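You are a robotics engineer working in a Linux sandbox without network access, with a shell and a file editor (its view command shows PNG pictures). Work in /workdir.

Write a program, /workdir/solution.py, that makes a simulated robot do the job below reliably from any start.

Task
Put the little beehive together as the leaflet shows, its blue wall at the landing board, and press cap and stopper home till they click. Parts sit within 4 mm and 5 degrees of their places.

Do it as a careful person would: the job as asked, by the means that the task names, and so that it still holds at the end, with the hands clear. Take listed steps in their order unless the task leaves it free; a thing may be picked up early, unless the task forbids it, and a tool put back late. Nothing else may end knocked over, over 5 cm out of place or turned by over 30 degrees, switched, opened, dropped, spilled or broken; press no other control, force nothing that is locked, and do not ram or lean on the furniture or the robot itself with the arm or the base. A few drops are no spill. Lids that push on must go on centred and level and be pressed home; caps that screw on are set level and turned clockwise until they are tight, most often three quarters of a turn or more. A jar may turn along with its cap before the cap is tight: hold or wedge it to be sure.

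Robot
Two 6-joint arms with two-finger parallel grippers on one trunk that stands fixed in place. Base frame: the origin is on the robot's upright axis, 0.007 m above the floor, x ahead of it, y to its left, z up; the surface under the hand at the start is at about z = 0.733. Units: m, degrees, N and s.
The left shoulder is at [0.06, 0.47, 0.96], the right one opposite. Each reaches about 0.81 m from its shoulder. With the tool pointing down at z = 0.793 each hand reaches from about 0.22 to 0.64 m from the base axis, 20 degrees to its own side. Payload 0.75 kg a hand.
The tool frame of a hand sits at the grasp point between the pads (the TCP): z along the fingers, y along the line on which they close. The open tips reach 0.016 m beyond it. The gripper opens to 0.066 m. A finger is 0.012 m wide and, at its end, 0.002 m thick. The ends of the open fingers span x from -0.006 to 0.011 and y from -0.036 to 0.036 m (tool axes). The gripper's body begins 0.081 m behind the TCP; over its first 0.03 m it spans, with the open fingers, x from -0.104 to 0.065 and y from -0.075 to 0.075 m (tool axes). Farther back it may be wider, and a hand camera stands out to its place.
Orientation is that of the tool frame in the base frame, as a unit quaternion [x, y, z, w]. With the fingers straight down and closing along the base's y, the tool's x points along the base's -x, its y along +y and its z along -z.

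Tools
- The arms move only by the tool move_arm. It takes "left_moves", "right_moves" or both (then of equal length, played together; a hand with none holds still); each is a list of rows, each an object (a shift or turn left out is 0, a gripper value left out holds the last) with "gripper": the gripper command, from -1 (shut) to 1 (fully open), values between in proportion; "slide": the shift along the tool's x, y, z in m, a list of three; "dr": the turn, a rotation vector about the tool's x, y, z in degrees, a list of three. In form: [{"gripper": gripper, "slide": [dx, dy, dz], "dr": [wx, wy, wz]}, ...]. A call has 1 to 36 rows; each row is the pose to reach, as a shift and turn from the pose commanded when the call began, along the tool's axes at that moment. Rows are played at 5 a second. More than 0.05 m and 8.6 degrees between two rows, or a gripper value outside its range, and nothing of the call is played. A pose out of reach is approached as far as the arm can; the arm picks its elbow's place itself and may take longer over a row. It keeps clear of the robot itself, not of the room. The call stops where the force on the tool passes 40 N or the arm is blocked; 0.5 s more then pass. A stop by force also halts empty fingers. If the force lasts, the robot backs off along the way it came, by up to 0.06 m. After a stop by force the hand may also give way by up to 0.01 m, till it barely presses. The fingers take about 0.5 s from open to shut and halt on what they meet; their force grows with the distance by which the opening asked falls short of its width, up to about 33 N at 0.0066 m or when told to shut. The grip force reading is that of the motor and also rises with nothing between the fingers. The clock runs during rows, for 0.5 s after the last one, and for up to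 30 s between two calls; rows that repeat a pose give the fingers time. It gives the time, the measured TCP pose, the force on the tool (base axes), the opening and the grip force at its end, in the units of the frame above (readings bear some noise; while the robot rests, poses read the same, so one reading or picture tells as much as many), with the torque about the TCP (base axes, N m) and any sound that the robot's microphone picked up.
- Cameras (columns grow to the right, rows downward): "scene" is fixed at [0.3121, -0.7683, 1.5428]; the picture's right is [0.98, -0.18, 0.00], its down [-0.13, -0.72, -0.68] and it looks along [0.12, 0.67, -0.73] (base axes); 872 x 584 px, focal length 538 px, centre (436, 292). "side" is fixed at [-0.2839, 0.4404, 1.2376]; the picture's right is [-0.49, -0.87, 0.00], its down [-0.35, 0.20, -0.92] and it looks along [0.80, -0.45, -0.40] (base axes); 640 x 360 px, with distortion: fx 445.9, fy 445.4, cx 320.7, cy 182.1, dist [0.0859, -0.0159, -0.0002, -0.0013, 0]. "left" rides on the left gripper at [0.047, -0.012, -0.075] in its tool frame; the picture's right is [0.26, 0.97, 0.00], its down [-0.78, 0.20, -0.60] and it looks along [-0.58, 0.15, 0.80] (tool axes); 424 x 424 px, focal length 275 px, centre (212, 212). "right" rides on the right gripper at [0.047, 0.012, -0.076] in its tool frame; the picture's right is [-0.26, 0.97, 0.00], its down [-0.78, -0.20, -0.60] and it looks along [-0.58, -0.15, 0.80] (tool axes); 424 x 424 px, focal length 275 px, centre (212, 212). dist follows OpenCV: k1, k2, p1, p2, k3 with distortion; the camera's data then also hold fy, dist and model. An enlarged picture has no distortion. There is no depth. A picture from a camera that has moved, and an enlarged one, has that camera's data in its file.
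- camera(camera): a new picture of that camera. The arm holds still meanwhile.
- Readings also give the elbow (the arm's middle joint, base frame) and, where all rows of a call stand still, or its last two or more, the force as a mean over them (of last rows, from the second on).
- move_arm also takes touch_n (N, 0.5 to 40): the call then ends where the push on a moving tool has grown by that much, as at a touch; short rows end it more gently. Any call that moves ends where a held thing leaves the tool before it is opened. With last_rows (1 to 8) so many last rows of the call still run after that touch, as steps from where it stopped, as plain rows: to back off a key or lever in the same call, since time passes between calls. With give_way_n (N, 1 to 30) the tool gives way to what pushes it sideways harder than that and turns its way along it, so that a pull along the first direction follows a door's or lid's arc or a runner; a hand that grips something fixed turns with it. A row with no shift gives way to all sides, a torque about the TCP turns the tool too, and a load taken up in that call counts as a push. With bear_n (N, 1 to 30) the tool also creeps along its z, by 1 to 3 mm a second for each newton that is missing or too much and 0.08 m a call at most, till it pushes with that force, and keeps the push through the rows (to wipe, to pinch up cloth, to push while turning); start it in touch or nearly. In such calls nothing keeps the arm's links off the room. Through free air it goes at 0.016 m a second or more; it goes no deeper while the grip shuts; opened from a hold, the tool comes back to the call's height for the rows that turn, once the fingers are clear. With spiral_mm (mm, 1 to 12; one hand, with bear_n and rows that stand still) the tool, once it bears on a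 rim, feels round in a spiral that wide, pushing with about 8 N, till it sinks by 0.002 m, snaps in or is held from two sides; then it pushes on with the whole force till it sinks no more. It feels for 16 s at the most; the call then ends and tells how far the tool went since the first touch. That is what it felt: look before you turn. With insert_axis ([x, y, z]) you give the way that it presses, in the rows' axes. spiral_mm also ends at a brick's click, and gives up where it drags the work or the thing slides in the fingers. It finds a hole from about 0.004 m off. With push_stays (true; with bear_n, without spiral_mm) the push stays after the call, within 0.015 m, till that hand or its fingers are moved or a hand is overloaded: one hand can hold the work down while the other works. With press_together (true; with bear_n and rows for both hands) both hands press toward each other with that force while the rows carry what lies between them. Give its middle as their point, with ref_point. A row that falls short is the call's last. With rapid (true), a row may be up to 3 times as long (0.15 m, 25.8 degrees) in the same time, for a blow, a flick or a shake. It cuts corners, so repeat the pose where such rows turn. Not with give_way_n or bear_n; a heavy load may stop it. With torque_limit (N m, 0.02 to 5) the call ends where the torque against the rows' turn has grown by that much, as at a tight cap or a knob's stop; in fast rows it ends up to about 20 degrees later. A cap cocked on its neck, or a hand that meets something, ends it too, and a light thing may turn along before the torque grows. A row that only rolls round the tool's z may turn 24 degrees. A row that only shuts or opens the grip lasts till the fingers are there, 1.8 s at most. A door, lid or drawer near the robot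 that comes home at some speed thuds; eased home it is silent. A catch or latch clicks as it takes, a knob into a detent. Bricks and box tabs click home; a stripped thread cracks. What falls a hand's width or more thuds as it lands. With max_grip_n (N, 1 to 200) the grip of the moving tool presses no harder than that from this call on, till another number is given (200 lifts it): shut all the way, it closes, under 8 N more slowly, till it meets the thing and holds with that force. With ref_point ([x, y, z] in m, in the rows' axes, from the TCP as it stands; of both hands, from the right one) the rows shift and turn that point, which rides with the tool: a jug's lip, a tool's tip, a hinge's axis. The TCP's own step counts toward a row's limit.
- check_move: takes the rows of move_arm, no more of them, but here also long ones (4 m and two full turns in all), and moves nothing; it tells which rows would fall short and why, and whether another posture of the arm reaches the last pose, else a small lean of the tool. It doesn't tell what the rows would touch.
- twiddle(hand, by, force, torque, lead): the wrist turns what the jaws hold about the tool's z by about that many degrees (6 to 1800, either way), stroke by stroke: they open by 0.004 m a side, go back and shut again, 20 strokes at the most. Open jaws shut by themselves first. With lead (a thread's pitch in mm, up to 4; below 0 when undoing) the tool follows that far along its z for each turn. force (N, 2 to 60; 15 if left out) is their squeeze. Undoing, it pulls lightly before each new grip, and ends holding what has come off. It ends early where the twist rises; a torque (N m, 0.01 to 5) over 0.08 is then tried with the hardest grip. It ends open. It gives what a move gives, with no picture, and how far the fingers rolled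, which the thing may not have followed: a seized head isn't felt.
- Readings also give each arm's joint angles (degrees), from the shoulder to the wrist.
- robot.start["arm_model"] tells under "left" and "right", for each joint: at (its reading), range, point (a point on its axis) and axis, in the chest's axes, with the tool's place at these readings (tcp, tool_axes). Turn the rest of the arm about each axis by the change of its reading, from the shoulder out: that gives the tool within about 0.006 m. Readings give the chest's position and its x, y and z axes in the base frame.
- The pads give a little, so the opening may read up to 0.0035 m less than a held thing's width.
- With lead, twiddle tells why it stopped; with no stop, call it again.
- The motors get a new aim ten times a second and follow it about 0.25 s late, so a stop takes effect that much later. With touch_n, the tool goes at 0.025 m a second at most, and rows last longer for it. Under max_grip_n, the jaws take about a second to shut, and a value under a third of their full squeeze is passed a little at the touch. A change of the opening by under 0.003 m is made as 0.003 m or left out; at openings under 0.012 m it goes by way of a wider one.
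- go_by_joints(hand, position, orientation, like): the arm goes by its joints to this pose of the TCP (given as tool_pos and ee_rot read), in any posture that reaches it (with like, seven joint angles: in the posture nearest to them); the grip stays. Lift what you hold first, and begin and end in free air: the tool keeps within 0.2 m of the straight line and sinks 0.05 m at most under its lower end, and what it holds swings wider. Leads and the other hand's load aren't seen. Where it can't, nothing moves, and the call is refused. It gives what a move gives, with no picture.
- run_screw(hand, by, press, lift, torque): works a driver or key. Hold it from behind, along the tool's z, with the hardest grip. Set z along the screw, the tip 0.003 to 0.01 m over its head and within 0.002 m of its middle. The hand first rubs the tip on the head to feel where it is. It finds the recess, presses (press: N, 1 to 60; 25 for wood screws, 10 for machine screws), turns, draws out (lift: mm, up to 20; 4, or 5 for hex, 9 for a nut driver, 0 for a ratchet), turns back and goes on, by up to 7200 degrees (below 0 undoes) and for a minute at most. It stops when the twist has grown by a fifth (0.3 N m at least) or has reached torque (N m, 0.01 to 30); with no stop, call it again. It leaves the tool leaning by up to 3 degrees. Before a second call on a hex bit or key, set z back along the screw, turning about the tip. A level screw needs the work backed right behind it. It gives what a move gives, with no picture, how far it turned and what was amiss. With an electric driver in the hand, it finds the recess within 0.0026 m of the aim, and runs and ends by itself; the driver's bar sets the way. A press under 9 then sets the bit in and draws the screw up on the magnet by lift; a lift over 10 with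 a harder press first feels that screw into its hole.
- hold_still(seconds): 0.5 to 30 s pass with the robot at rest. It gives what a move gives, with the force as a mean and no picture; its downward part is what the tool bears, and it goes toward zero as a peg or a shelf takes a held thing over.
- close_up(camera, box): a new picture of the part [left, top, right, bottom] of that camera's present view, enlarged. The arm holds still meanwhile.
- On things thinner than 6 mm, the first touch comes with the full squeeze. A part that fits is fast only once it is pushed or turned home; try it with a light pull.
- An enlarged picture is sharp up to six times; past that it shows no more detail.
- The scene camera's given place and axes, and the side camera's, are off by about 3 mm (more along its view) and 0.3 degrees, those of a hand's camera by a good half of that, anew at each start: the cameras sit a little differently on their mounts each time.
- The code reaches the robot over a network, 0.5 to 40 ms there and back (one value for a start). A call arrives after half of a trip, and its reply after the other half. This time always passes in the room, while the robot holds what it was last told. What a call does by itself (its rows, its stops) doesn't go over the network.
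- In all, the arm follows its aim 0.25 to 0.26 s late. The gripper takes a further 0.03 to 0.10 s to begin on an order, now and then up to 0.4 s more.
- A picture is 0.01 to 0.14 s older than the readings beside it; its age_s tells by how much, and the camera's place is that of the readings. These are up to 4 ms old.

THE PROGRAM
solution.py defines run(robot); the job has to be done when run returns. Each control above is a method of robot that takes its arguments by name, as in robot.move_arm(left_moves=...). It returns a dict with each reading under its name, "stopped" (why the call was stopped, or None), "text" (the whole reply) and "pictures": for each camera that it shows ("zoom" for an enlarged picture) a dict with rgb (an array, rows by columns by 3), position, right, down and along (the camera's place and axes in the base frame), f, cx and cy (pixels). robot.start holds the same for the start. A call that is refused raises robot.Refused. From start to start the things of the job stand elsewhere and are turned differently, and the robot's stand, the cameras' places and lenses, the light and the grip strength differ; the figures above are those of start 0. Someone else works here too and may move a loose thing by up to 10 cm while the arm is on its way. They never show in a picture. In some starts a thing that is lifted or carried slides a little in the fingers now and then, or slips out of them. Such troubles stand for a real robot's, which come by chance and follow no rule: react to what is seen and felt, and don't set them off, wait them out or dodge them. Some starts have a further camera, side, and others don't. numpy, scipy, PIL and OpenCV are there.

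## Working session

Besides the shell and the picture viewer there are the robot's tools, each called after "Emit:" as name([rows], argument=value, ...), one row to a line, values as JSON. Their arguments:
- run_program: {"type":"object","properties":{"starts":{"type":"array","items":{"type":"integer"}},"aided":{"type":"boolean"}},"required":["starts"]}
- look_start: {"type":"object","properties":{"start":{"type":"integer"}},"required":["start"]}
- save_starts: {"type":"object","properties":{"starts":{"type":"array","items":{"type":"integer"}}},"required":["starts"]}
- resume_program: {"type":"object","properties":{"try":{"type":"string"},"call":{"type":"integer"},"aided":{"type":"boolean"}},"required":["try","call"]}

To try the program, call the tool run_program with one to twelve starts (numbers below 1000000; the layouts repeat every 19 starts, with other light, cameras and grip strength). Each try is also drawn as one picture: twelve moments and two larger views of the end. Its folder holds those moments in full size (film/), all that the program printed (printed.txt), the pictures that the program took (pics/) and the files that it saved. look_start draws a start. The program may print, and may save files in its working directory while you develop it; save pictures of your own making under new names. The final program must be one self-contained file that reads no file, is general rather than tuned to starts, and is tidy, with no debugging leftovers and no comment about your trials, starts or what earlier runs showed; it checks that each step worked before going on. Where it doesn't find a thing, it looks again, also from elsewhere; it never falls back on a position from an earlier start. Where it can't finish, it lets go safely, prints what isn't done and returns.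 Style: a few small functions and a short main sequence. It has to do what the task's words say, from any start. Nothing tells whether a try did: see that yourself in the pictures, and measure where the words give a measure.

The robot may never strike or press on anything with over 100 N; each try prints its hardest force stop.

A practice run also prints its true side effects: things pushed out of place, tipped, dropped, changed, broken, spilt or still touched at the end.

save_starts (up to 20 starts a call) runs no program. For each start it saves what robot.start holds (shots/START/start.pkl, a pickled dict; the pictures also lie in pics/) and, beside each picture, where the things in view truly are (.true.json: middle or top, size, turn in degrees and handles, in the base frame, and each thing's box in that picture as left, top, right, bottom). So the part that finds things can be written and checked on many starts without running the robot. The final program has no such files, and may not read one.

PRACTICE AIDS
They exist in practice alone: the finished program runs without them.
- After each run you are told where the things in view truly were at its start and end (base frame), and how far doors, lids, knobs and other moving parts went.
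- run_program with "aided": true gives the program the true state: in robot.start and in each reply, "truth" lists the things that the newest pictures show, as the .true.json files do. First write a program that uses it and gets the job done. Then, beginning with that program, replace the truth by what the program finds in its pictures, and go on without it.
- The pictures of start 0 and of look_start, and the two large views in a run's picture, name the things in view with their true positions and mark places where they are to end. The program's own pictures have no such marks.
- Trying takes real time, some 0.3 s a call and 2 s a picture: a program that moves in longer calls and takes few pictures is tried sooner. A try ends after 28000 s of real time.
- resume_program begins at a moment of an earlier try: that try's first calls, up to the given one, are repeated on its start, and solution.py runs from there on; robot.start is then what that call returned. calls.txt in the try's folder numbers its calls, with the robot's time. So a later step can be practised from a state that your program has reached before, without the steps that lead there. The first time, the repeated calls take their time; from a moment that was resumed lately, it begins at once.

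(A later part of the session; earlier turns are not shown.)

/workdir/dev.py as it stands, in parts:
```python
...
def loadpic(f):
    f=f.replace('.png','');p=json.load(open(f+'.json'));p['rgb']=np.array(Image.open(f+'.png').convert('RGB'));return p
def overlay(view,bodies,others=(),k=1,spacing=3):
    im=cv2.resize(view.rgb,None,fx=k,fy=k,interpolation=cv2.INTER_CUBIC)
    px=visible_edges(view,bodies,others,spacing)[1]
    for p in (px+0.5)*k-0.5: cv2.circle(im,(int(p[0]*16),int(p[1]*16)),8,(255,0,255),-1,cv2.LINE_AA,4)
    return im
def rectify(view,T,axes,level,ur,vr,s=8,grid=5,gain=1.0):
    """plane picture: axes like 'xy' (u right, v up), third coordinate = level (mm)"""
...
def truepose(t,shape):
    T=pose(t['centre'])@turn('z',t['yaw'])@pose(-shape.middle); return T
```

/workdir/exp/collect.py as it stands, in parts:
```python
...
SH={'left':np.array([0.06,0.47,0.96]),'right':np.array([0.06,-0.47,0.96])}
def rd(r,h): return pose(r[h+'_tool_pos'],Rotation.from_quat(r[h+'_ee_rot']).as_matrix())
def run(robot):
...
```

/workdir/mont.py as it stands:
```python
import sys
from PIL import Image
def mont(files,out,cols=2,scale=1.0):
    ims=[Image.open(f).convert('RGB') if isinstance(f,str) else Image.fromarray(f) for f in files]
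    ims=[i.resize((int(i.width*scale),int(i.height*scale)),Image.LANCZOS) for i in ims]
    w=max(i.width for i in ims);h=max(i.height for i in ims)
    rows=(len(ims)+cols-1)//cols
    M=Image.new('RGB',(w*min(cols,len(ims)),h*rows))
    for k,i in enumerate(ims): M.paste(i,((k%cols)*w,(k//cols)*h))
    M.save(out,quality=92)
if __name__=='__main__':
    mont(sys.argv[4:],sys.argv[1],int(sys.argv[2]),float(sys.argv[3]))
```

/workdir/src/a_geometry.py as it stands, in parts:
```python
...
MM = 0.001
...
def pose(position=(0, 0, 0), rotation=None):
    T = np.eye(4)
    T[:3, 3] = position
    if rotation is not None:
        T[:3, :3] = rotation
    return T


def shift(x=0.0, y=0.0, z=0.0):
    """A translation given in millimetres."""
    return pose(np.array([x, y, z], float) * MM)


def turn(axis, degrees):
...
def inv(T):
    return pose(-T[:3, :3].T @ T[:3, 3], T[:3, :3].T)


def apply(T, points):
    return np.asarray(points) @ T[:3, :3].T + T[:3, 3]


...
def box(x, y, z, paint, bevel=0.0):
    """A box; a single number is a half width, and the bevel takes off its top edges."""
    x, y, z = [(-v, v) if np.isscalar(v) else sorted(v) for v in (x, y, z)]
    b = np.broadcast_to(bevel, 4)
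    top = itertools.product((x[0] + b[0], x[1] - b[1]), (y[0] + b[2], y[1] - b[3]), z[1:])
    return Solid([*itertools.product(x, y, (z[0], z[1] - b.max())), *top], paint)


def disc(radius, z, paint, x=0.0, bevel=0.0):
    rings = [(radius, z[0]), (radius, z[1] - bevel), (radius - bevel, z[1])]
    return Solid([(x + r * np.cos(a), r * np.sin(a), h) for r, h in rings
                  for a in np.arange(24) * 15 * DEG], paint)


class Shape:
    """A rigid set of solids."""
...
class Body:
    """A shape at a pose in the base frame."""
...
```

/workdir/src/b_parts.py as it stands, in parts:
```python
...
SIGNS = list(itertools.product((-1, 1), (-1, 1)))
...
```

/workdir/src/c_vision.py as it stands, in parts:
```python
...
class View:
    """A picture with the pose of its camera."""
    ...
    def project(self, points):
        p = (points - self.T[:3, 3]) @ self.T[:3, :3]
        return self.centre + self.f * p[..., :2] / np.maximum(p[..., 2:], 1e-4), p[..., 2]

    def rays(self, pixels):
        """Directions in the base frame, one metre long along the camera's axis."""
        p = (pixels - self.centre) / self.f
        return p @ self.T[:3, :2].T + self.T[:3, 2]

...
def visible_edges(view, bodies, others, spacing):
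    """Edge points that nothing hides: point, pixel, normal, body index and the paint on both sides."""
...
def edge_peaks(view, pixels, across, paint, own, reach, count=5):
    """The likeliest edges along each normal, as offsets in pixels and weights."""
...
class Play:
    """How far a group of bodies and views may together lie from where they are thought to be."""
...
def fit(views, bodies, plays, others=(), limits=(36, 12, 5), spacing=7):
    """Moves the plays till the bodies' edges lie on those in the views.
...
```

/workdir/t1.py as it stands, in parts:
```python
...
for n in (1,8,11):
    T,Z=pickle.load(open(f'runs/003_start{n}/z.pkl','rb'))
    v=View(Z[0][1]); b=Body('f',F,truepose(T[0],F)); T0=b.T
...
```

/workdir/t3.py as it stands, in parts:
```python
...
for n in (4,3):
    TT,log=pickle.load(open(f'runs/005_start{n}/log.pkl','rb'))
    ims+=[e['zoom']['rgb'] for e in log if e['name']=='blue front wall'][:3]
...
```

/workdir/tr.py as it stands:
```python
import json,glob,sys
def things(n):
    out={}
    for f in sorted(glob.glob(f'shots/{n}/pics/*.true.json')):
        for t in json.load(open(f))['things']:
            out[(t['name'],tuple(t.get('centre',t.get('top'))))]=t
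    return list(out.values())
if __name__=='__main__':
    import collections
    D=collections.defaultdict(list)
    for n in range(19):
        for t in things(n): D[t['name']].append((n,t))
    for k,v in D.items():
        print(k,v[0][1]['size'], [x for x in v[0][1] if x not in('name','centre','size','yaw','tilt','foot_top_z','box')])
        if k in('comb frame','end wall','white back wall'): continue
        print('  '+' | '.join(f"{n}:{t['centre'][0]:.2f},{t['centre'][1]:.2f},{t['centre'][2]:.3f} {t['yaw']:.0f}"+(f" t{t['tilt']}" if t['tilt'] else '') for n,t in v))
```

View /workdir/v/a.jpg

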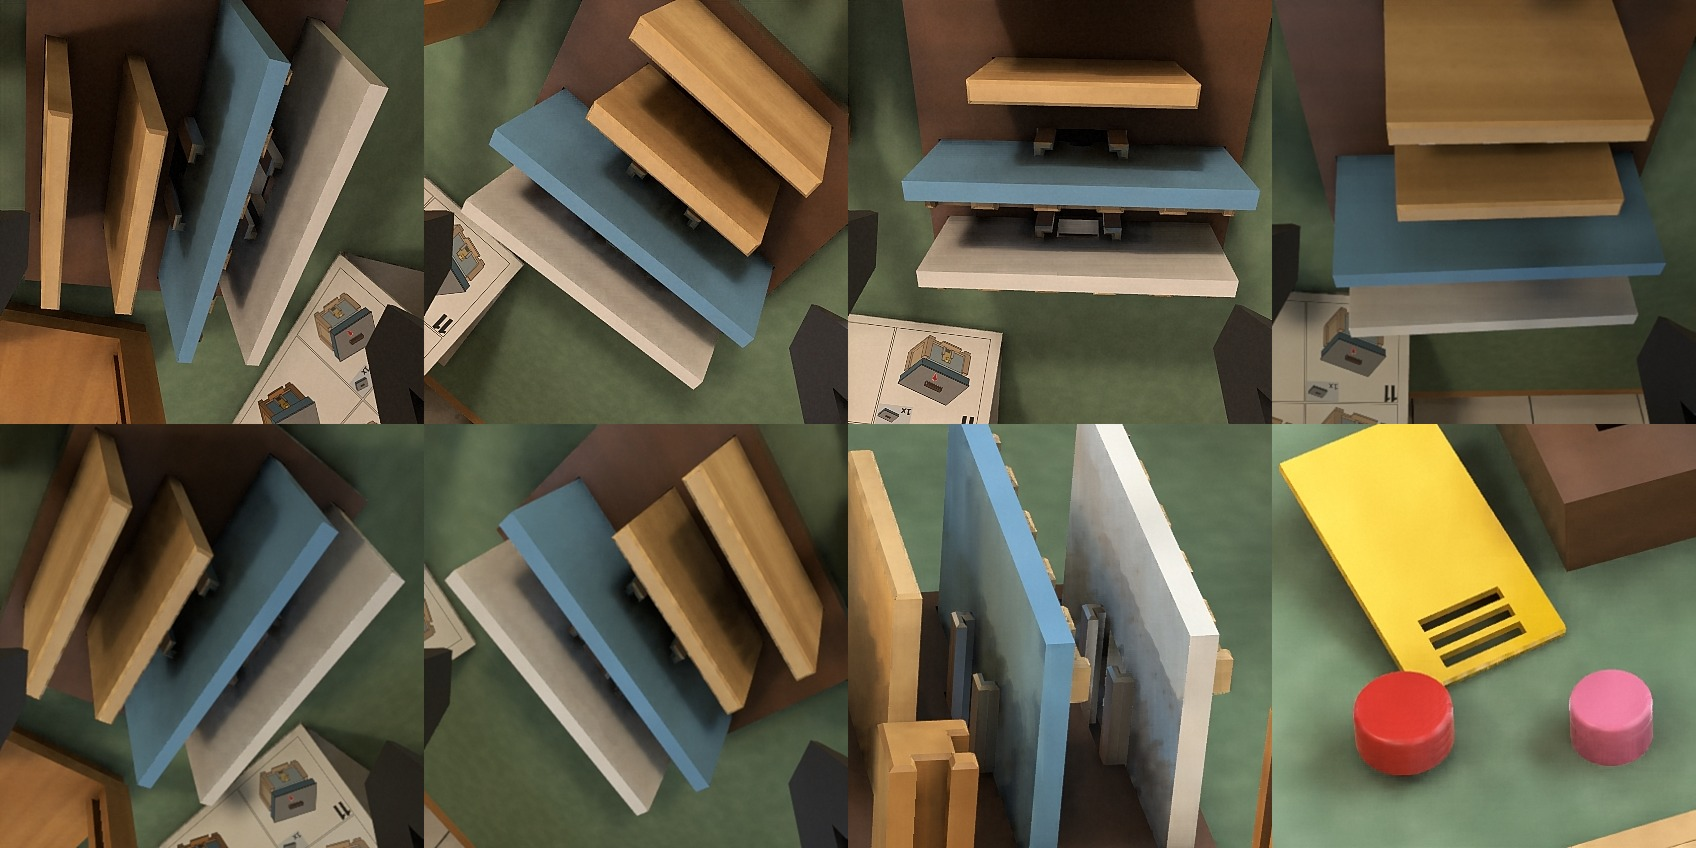

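```bash
cd /workdir; cat > calib.py <<'E'
from dev import *
from scipy.spatial import cKDTree
from types import SimpleNamespace as NS
def calibrate(fn,P,items,fixed=(),iters=(12,8,6,4,4),minsup=0.15):
    """items: list of (view, T_body, others); refines view poses and params"""
    P={k:v+0.0137 if k not in fixed else v for k,v in P.items()}; keys=[k for k in P if k not in fixed]
    for it,reach in enumerate(iters):
        S=fn(NS(**P)); tree=cKDTree(S.edges[:,:3]); D=[]
        for k in keys:
            S2=fn(NS(**{**P,k:P[k]+0.004}))
            key=lambda e:np.c_[e[:,:3],(e[:,6:9]+e[:,9:12])*0.01]
            d,i=cKDTree(key(S2.edges)).query(key(S.edges)); dd=(S2.edges[i,:3]-S.edges[:,:3])
            dd-=S.edges[:,3:6]*(dd*S.edges[:,3:6]).sum(1,keepdims=True); dd/=0.004; dd[np.linalg.norm(dd,axis=1)>0.01]=0
            D.append(dd)
        D=np.array(D); n=len(keys); data=[]; sups=[]
        for v,T,oth in items:
            b=Body('b',S,T)
            s=fit([v],[b],[Play([v],3,1,pivot=b.middle)],oth,limits=(10,5))[b][0]; sups.append(s)
            if s<minsup: continue
            pts,px,ac,idx,paint,own=visible_edges(v,[b],oth,3)
            if len(pts)<20: continue
            sc=v.f/v.project(pts)[1]; lean=((px-v.centre)*ac).sum(1)/v.f
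            g=(ac@v.T[:3,:2].T-np.outer(lean,v.T[:3,2]))*sc[:,None]
            i=tree.query(apply(inv(T),pts))[1]
            A=(D[:,i]*(g@T[:3,:3])).sum(2).T; B=np.c_[g*3e-3,np.cross(pts-b.middle,g)*0.02]
            data.append((A,B,*edge_peaks(v,px,ac,paint,own,reach),sc*MM))
        x=np.zeros(n); ys=[np.zeros(6) for _ in data]
        for wd in np.geomspace(reach/3,0.8,10):
            H=np.eye(n)/9; r=np.zeros(n); back=[]
            for (A,B,pl,w,sc),y in zip(data,ys):
                m=(A@x+B@y)[:,None]-pl; sh=w*np.exp(-0.5*(m/wd)**2); sh/=(sh.sum(1,keepdims=True)+0.1)*wd**2*5
                W=sh.sum(1); t=(sh*pl).sum(1); C=np.linalg.inv((B.T*W)@B+np.eye(6)); AB=(A.T*W)@B
                H+=(A.T*W)@A-AB@C@AB.T; r+=A.T@t-AB@C@(B.T@t); back.append((C,AB,B.T@t))
            x=np.linalg.solve(H,r); ys=[C@(bt-AB.T@x) for C,AB,bt in back]
        for k,d in zip(keys,x): P[k]+=d
    sd=np.sqrt(np.diag(np.linalg.inv(H)))
    print(fn.__name__,len(data),'/',len(items),'sup %.2f'%np.median(sups),' '.join(f'{k}={P[k]:.1f}'+(f'(~{s:.1f})' if s>0.25 else '') for k,s in zip(keys,sd)))
    return fn(NS(**P))
def gather(names,truth,shape,place=None,pick=0,scene=True,full=False,hand=True):
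    items=[]
    def P(TT):
        t=[t for t in TT if t['name']==truth][pick]
        return place(t) if place else truepose(t,shape)
    for n in (4,3) if hand else ():
        TT,log=pickle.load(open(f'runs/005_start{n}/log.pkl','rb'))
        for e in log:
            if e['name'] not in names: continue
            T=P(TT)
            if T is None: continue
            b=Body('b',shape,T); v=View(e['full']); z=View(e['zoom'])
            fit([v],[b],[Play([v,z],6,3,pivot=np.array(e['reply'][e['hand']+'_tool_pos']))],limits=(60,30,12,5))
            items.append((z,T,[]))
            if full: items.append((v,T,[]))
    for n in (1,8,11) if scene else ():
        TT,Z=pickle.load(open(f'runs/003_start{n}/z.pkl','rb'))
        for name,p in Z:
            if name in names:
                T=P(TT)
                if T is None: continue
                v=View(p); b=Body('b',shape,T); fit([v],[b],[Play([v],6,0.7,pivot=b.middle)],limits=(80,30,12,5)); items.append((v,T,[]))
    return items
E
cat > t4.py <<'E'
from calib import *
def floor(p):
    s=[box(p.X,p.Y,(p.z1,p.z2),'oak'),box(p.lw,(-p.ly,-p.Y),(p.l1,p.l2),'oak')]
    s+=[box((p.fx*a,p.fx2*a),p.fy,(0,p.z1),'oak') for a in(-1,1)]
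    for a,b in SIGNS:
        for x,y in (((p.x1,p.X),(p.y1,p.Y)),((p.x0,p.X),(p.y2,p.Y)),((p.x2,p.X),(p.y0,p.Y)),((p.x0,p.x3),(p.y0,p.y3))):
            s.append(box(np.multiply(x,a),np.multiply(y,b),(p.z2,p.H),'oak',p.b))
    return Shape(s)
P=dict(X=115,Y=77,z1=15,z2=27,lw=50,ly=104,l1=21,l2=26.5,fx=91,fx2=114,fy=76,x0=86,x1=94,x2=108,x3=94.5,y0=48,y1=56,y2=70,y3=56.5,H=135,b=1.5)
it=gather(['hive floor'],'hive floor',floor(NS(**P)))
S=calibrate(floor,P,it,fixed=['X','H'],iters=(12,12,8,6,4,4))
mont([overlay(v,[Body('b',S,T)],k=2,spacing=4) for v,T,o in it[3:50:40]],'v/a.jpg')
E
time python3 t4.py
```

```text
floor 75 / 75 sup 0.40 Y=77.1 z1=16.1 z2=29.9 lw=50.0 ly=104.0 l1=22.2 l2=29.9 fx=91.3 fx2=109.7 fy=76.9 x0=87.0 x1=92.9 x2=106.2 x3=95.7 y0=49.0 y1=54.9 y2=68.2 y3=57.8 b=1.5
real	0m24.128s
user	0m30.229s
sys	0m0.394s
```

View /workdir/v/a.jpg

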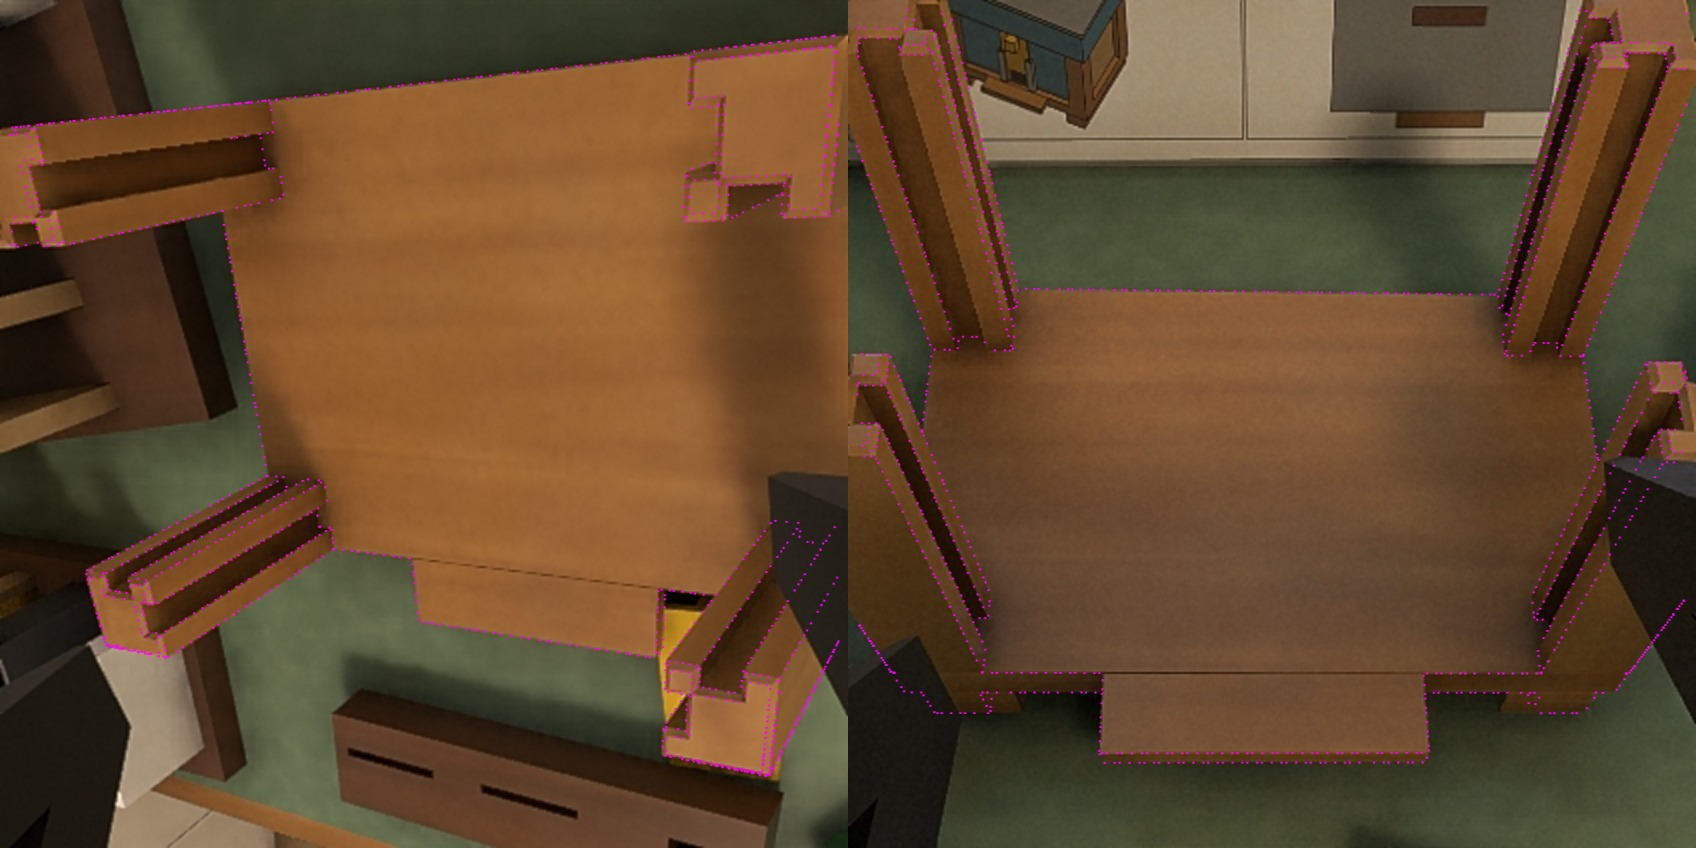

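```bash
cd /workdir; cat > t5.py <<'E'
from calib import *
def mv(r,d): return (r[0]+d,r[1]+d)
def wrack(p):
    s=[box(p.rx,(p.ry0,p.ry1),(-6,p.rz),'brown')]
    for y in (p.e1,p.e2): s.append(box(p.ex,(y-p.t,y+p.t),(0,105),'pine',p.eb))
    for y,c in ((0,'blue'),(p.w,'white')):
        s+=[box(92.5,(y-p.t,y+p.t),(0,105),c),box(p.lx,(y+p.t,y+p.ly),(p.l0,p.l1),'pine')]
        for k in range(6):
            x=(k-2.5)*p.pitch
            s.append(box((max(x-p.tw,-p.lx),min(x+p.tw,p.lx)),(y+p.t,y+p.ly),(p.l1,p.l2),'pine',p.tb))
        z1=p.rz1 if c=='blue' else p.rz2
        for a in(-1,1): s+=[box((p.r1*a,p.r2*a),(y-p.t,y-p.ro),(p.rz0,z1),'zinc'),box((p.r0*a,p.r2*a),(y-p.ri,y-p.ro),(p.rz0,z1),'zinc')]
    return Shape(s)
P=dict(rx=103,ry0=-108,ry1=68,rz=18,e1=-88,e2=-46,ex=54.5,t=5,eb=1,w=50,lx=85,ly=13,l0=78,l1=86,l2=92,pitch=32,tw=6.5,tb=1.5,r0=18,r1=22.5,r2=27,ri=9,ro=13,rz0=5,rz1=52,rz2=60)
it=gather(['blue front wall','end wall'],'blue front wall',wrack(NS(**P)),lambda t:pose(t['centre'])@turn('z',t['yaw'])@shift(z=-52.5),full=True)
S=calibrate(wrack,P,it,iters=(20,16,12,8,6,4,4))
pickle.dump(it,open('v/it_w.pkl','wb'))
ims=[overlay(v,[Body('b',S,T)],spacing=4) for v,T,o in it[-3:-1]]
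def frack(p):
    s=[box((p.rx0,p.rx1),p.ry,(-6,p.rz),'brown')]
    for k in range(4):
        x=p.f0-k*p.pitch
        s+=[box((x-p.tw,x+p.tw),56.5,(p.tz,85),'pine',p.b),box((x-p.cw,x+p.cw),p.s0,(0,p.tz),'yellow')]
        s+=[box((x-p.sw,x+p.sw),(p.s0*a,p.s1*a),(0,p.tz),'pine') for a in(-1,1)]
    s.append(box(p.ux,p.uy,(0,p.uz),'white',p.ub))
    return Shape(s)
P=dict(rx0=-245,rx1=22,ry=56,rz=18,f0=-93,pitch=44,tw=9.5,tz=77,b=1,cw=4,s0=39,s1=47,sw=7.5,ux=7.5,uy=39,uz=76,ub=1.5)
it=gather(['comb frame','sugar slab','black feeder'],'sugar slab',frack(NS(**P)),lambda t:pose(t['centre'])@turn('z',t['yaw'])@shift(z=-38),full=True)
S=calibrate(frack,P,it,iters=(20,16,12,8,6,4,4))
pickle.dump(it,open('v/it_f.pkl','wb'))
ims+=[overlay(v,[Body('b',S,T)],spacing=4) for v,T,o in it[-6:-4]]
mont(ims,'v/a.jpg')
E
time python3 t5.py
```

```text
wrack 47 / 47 sup 0.49 rx=105.3 ry0=-103.4 ry1=64.8 rz=14.2 e1=-88.2 e2=-46.3 ex=54.6 t=5.2 eb=0.1 w=50.1 lx=86.1 ly=13.1 l0=78.3 l1=86.8 l2=93.6 pitch=35.1 tw=7.4 tb=2.0 r0=16.9 r1=22.5 r2=28.4 ri=9.0 ro=9.1 rz0=5.0(~3.0) rz1=47.7 rz2=58.7
frack 41 / 42 sup 0.43 rx0=-244.3 rx1=17.9 ry=58.0 rz=13.8 f0=-93.1 pitch=44.1 tw=9.5 tz=76.4 b=0.0 cw=1.5 s0=40.1 s1=46.0 sw=7.9 ux=7.7 uy=39.1 uz=74.1 ub=-0.0
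real	0m32.979s
user	0m39.746s
sys	0m0.683s
```

View /workdir/v/a.jpg

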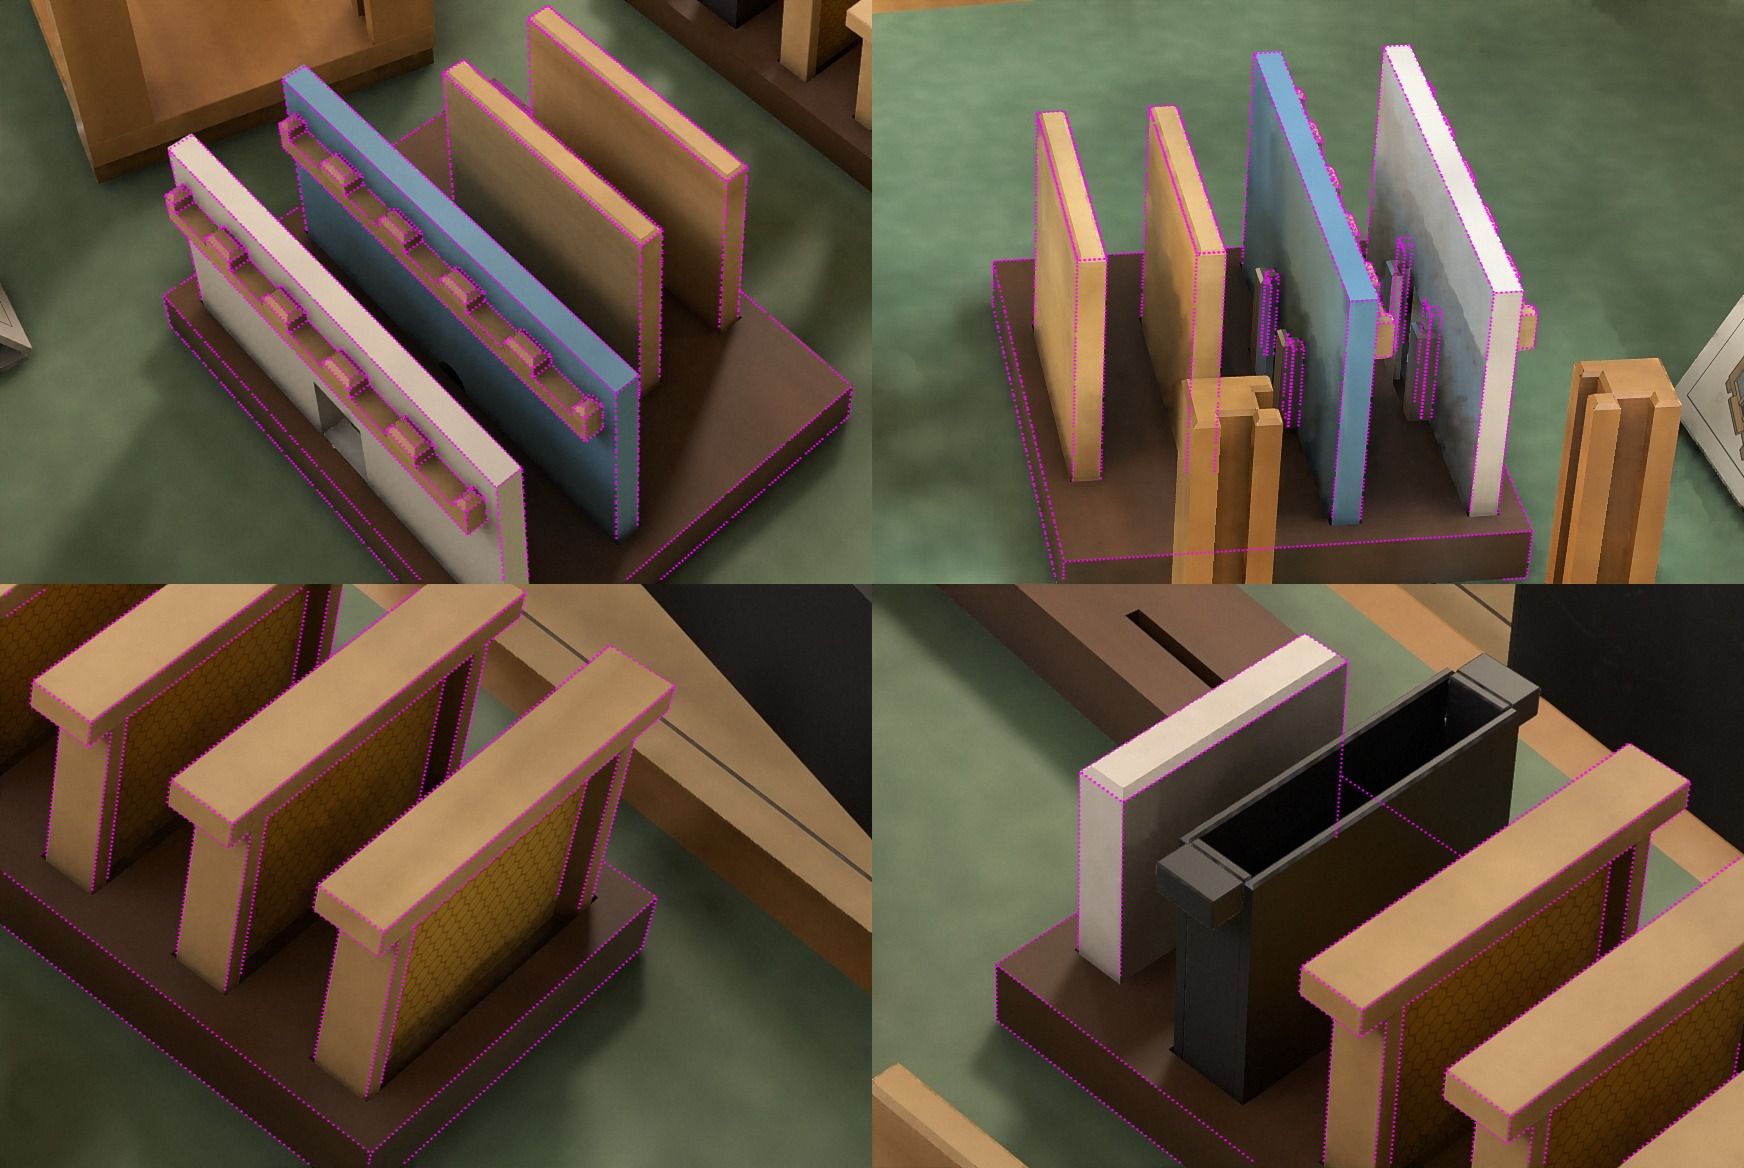

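```bash
cd /workdir; cat > t6.py <<'E'
from calib import *
ims=[]
def show(S,it,ks):
    for k in ks:
        v,T,o=it[k]; b=Body('b',S,T); im=overlay(v,[b],spacing=5)
        px=v.project(apply(T,S.corners))[0]; c=(px.min(0)+px.max(0))/2; r=(px.max(0)-px.min(0)).max()*1.15
        ims.append(cv2.resize(cv2.getRectSubPix(im,(int(r),int(r)),tuple(c)),(400,400),interpolation=cv2.INTER_CUBIC))
I=(24,20,16,12,8,6,4,4)
def feeder(p):
    s=[]
    for a in(-1,1): s+=[box((p.i*a,p.o*a),p.Y,(0,p.H),'black'),box(p.o,(p.iy*a,p.Y*a),(0,p.H),'black'),box(p.lw,(p.Y*a,56.5*a),(p.lz,85),'black')]
    s+=[box((-198,64),58,(-6,14),'brown'),box((38.5,53.5),39,(0,76),'white',2),box((-56.5,-37.5),56.5,(76.5,85),'pine')]
    return Shape(s)
P=dict(i=9.5,o=12,Y=46,iy=43,H=85,lw=9.5,lz=76.5)
it=gather(['black feeder','sugar slab'],'black feeder',feeder(NS(**P)),lambda t:pose(t['centre'])@turn('z',t['yaw'])@shift(z=-42.5) if t['yaw']!=-48 else None); S=calibrate(feeder,P,it,iters=I); show(S,it,[-3])
def crown(p):
    return Shape([box(95,p.ny,(0,p.t),'pine'),box(p.nx,p.Y,(0,p.t),'pine'),box((p.h0,p.h1),p.hy,(p.t,p.hz),'brown',1),disc(p.r1,(0,p.t+0.01),'mat',p.c1),disc(p.r2,(0,p.t+0.01),'mat',p.c2)])
P=dict(ny=48,nx=86,Y=57,t=6,h0=29,h1=43,hy=24,hz=23,r1=7,c1=4,r2=8.5,c2=70)
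it=gather(['crown board'],'crown board',crown(NS(**P)),full=True); S=calibrate(crown,P,it,iters=I); show(S,it,[-2])
def roof(p):
    return Shape([box(126,p.Y,(p.z1,p.z2),'zinc'),box(p.sx,p.sy,(0,p.z1),'blue'),box(p.hx,p.hy,(p.z2,p.H),'brown',1)])
P=dict(Y=88,z1=48,z2=50,sx=124,sy=86,hx=35,hy=8,H=68)
it=gather(['hive roof'],'hive roof',roof(NS(**P)),full=True); S=calibrate(roof,P,it,iters=I); show(S,it,[-1])
def cage(p):
    return Shape([disc(p.r0,(0,p.z1),'yellow'),disc(p.r1,(p.z1,p.z2),'yellow'),disc(p.r2,(p.z2,70),'yellow')])
P=dict(r0=6.5,r1=13,r2=6.5,z1=52,z2=64)
it=gather(['queen cage','green vent slide'],'queen cage',cage(NS(**P))); S=calibrate(cage,P,it,iters=I,minsup=0.25); show(S,it,[-5])
def splace(t):
    if t['tilt']!=77: return None
    return pose(t['centre'])@turn('z',t['yaw'])@turn('x',77)@pose(-S0.middle)
def slide(p):
    return Shape([box(p.X,(-p.t,0),(0,80),col),box(p.kx,(-p.ky,-p.t),(p.k0,p.k1),col)])
P=dict(X=22,t=3,kx=7,ky=18,k0=64,k1=79)
it=[]
for col,nm in (('yellow','yellow entrance slide'),('green','green vent slide')):
    S0=slide(NS(**P))
    def sp(t): return pose(t['centre'])@turn('z',t['yaw'])@turn('x',{77:77,90:-90,3:3}[t['tilt']])@pose(-S0.middle)
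    it=gather([nm],nm,S0,sp); S=calibrate(slide,P,it,iters=I); show(S,it,[-1,0] if col=='yellow' else [-3,5])
mont(ims,'v/a.jpg',4)
E
time python3 t6.py
```

```text
Traceback (most recent call last):
  File "/workdir/t6.py", line 15, in <module>
    it=gather(['black feeder','sugar slab'],'black feeder',feeder(NS(**P)),lambda t:pose(t['centre'])@turn('z',t['yaw'])@shift(z=-42.5) if t['yaw']!=-48 else None); S=calibrate(feeder,P,it,iters=I); show(S,it,[-3])
                                                                                                                                                                       ~~~~~~~~~^^^^^^^^^^^^^^^^^^^^^
  File "/workdir/calib.py", line 10, in calibrate
    S2=fn(NS(**{**P,k:P[k]+0.004}))
  File "/workdir/t6.py", line 11, in feeder
    for a in(-1,1): s+=[box((p.i*a,p.o*a),p.Y,(0,p.H),'black'),box(p.o,(p.iy*a,p.Y*a),(0,p.H),'black'),box(p.lw,(p.Y*a,56.5*a),(p.lz,85),'black')]
                        ~~~^^^^^^^^^^^^^^^^^^^^^^^^^^^^^^^^^^^
  File "/workdir/src/a_geometry.py", line 115, in box
    return Solid([*itertools.product(x, y, (z[0], z[1] - b.max())), *top], paint)
  File "/workdir/src/a_geometry.py", line 93, in __init__
    hull = ConvexHull(np.unique(np.round(np.array(corners, float), 4), axis=0) * MM)
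  File "scipy/spatial/_qhull.pyx", line 2492, in scipy.spatial._qhull.ConvexHull.__init__
  File "scipy/spatial/_qhull.pyx", line 356, in scipy.spatial._qhull._Qhull.__init__
scipy.spatial._qhull.QhullError: QH6013 qhull input error: input is less than 3-dimensional since all points have the same x coordinate -0.008857

While executing:  | qhull i Qt
Options selected for Qhull 2020.2.r 2020/08/31:
  run-id 1595073723  incidence  Qtriangulate  _pre-merge  _zero-centrum
  _max-width 0.092  Error-roundoff 1.1e-16  _one-merge 7.9e-16
  _near-inside 3.9e-15  Visible-distance 2.2e-16  U-max-coplanar 2.2e-16
  Width-outside 4.5e-16  _wide-facet 1.3e-15  _maxoutside 9e-16


real	0m2.478s
user	0m3.067s
sys	0m0.260s
```

View /workdir/v/a.jpg

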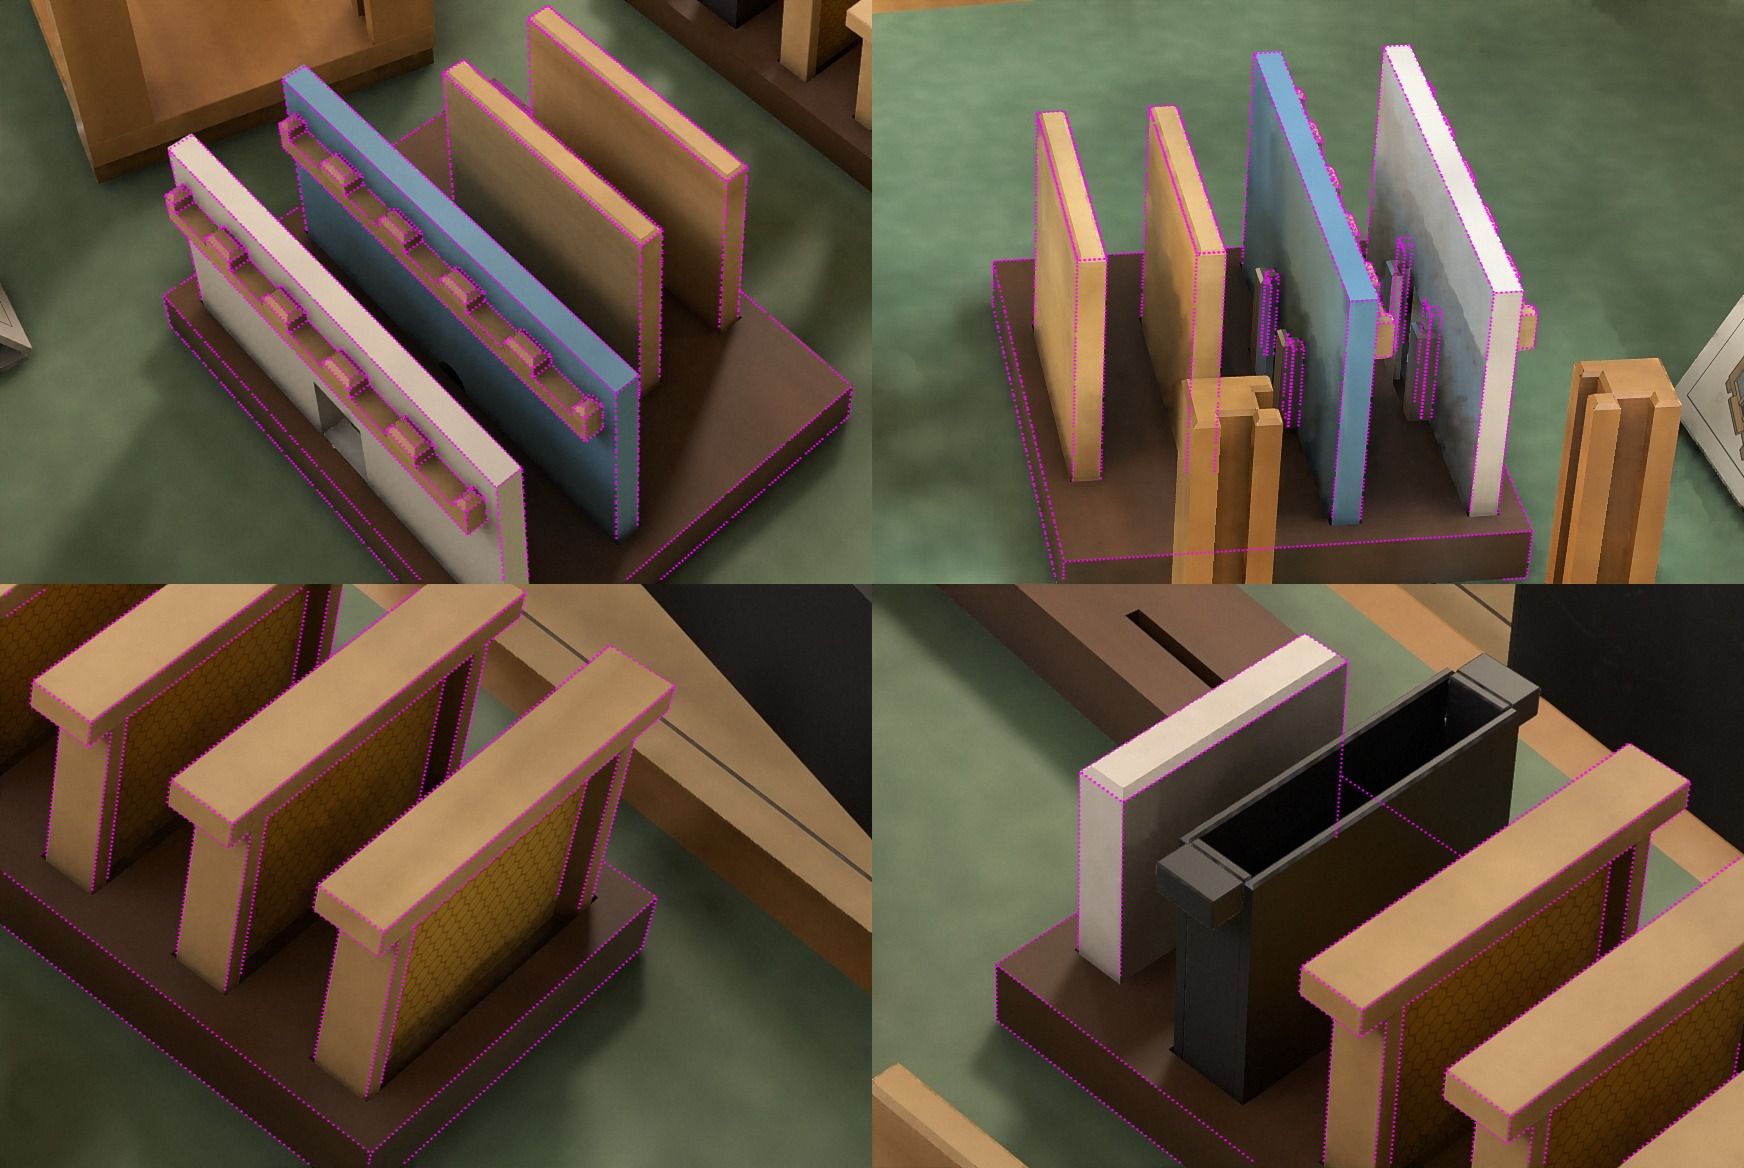

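```bash
cd /workdir; rm v/a.jpg; sed -i "s/S=calibrate(feeder,P,it,iters=I)/S=calibrate(feeder,P,it,fixed=['o','H'],iters=(6,4,4))/" t6.py; time python3 t6.py 2>&1 | tail -8
```

```text
feeder 9 / 9 sup 0.40 i=9.6 Y=46.0 iy=43.0 lw=9.3 lz=76.3
crown 19 / 19 sup 0.46 ny=48.0 nx=86.0 Y=56.9 t=4.3 h0=25.9 h1=37.6 hy=25.6 hz=21.5 r1=6.0(~0.3) c1=5.1(~0.4) r2=9.0 c2=70.1
roof 19 / 19 sup 0.50 Y=88.0 z1=42.6 z2=47.2 sx=123.3 sy=85.5 hx=39.2 hy=7.4 H=66.7
cage 13 / 22 sup 0.38 r0=6.4 r1=13.2 r2=5.8 z1=51.4 z2=62.1
slide 11 / 11 sup 0.50 X=22.2 t=2.2 kx=7.2 ky=16.7 k0=64.0 k1=79.6
slide 11 / 11 sup 0.47 X=22.0 t=3.1 kx=7.7 ky=17.1 k0=63.7(~0.4) k1=79.4
real	0m11.412s
user	0m12.673s
sys	0m0.408s
```

View /workdir/v/a.jpg

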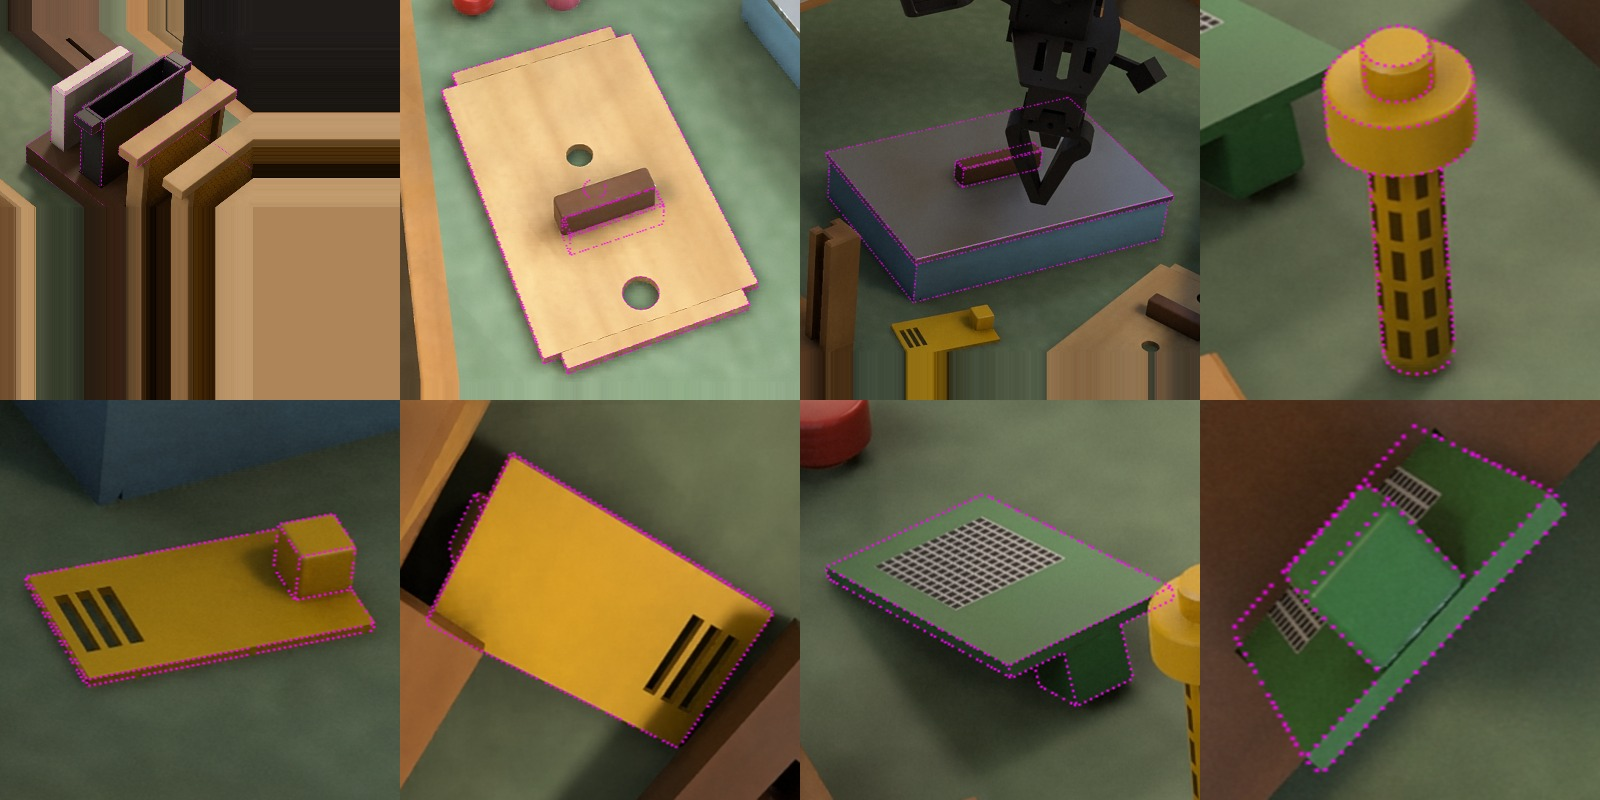

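```bash
cd /workdir; cat > src/b_parts.py <<'E'
# ---------------------------------------------------------------- the parts (millimetres)

COLOURS = {  # log(red / green), log(blue / green) and their spreads
    "mat": (-0.11, -0.24, 0.08, 0.08), "oak": (0.34, -0.52, 0.09, 0.17), "pine": (0.23, -0.40, 0.08, 0.14),
    "blue": (-0.22, 0.06, 0.15, 0.11), "white": (0.07, -0.13, 0.07, 0.10), "brown": (0.30, -0.27, 0.12, 0.12),
    "yellow": (0.22, -1.25, 0.12, 0.40), "green": (-0.40, -0.38, 0.20, 0.16), "red": (0.95, -0.18, 0.40, 0.15),
    "pink": (0.58, 0.11, 0.20, 0.10), "zinc": (0.03, -0.03, 0.08, 0.12), "black": (0.02, -0.03, 0.10, 0.18),
    "robot": (0.02, -0.03, 0.10, 0.12),
}
PAINTS, HUES = list(COLOURS), np.float32(list(COLOURS.values()))
SIGNS = list(itertools.product((-1, 1), (-1, 1)))


def floor_shape():
    solids = [box(115, 77, (16, 30), "oak"), box(50, (-104, -77), (22, 30), "oak")]
    solids += [box((80 * s, 110 * s), 77, (0, 16), "oak") for s in (-1, 1)]
    post = (((92.9, 115), (54.9, 77)), ((87, 115), (68.2, 77)), ((106.2, 115), (49, 77)), ((87, 95.8), (49, 57.8)))
    solids += [box(np.multiply(x, sx), np.multiply(y, sy), (30, 135), "oak", 1.5) for sx, sy in SIGNS for x, y in post]
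    return Shape(solids)
E
cat > t7.py <<'E'
exec(open('t6.py').read().split('def feeder')[0])
def crown(p):
    return Shape([box(95,48,(0,p.t),'pine'),box(86,57,(0,p.t),'pine'),box((p.h0,p.h1),p.hy,(p.t,p.hz),'brown',1),disc(p.r1,(0,p.t+0.01),'mat',p.c1),disc(p.r2,(0,p.t+0.01),'mat',p.c2)])
P=dict(t=5,h0=12,h1=27,hy=25,hz=23,r1=7,c1=-17.5,r2=9,c2=70)
it=gather(['crown board'],'crown board',crown(NS(**P)),full=True); S=calibrate(crown,P,it,iters=I)
ims=[]
for n,xr,yr in ((8,(-330,330),(-340,400)),(11,(-330,330),(-340,400))):
    TT,Z=pickle.load(open(f'runs/003_start{n}/z.pkl','rb'))
    F=floor_shape(); b=Body('f',F,truepose(TT[0],F)); vs=[View(z[1]) for z in Z]+[View(loadpic(f'shots/{n}/pics/000_scene'))]
    print(fit(vs[:1],[b],[Play(vs,5,0.5,pivot=b.middle)]))
    ims.append(rectify(vs[-1],b.T,'xy',0,xr,yr,s=1.1,grid=50,gain=1.5))
    if n==8:
        v=vs[2]
        def onplane(v,px,z):
            r=v.rays(np.array(px,float)); return v.T[:3,3]+r*(z-v.T[2,3])/r[2]
        for nm,px in (('red',(280+132,160+320)),('pink',(280+339,160+315))):
            T=pose(onplane(v,px,b.T[2,3]))
            def plug(p): return Shape([disc(p.r,(0,p.h),nm,bevel=1)])
            bb=Body('p',plug(NS(r=10,h=14)),T); fit([v],[bb],[Play([bb],(4,4,0),0)])
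            calibrate(plug,dict(r=10,h=14),[(v,bb.T,[])],iters=I)
        v=vs[0]
        print('holder',[apply(inv(b.T),onplane(v,px,b.T[2,3]+0.02))*1e3 for px in ((75,287),(193,510),(103,532),(108,473),(138,469),(146,488),(115,493),(42,300),(68,347),(82,372),(109,421))],apply(inv(b.T),onplane(v,(104,566),b.T[2,3]))*1e3)
mont(ims,'v/a.jpg')
E
rm v/a.jpg; python3 t7.py 2>&1 | tail
```

```text
crown 19 / 19 sup 0.56 t=4.4 h0=13.4 h1=26.4 hy=25.6 hz=22.5 r1=7.0 c1=-17.6 r2=9.1 c2=70.1
{<dev.Body object at 0x7f42d27c5850>: (np.float64(0.4699334464766607), np.int64(1114))}
plug 1 / 1 sup 0.59 r=12.5 h=12.4(~0.3)
plug 1 / 1 sup 0.58 r=10.6 h=13.8(~0.4)
holder [array([ -85.06, -207.8 ,   20.  ]), array([ 108.84, -155.54,   20.  ]), array([ 120.9 , -202.87,   20.  ]), array([  77.23, -197.74,   20.  ]), array([  75.5 , -181.71,   20.  ]), array([  90.37, -178.57,   20.  ]), array([  92.75, -194.99,   20.  ]), array([ -74.19, -227.72,   20.  ]), array([ -29.38, -214.34,   20.  ]), array([  -6.61, -207.44,   20.  ]), array([  36.01, -194.77,   20.  ])] [ 125.61 -203.09    0.  ]
{<dev.Body object at 0x7f42d27eb3b0>: (np.float64(0.5134210065138614), np.int64(1134))}
```

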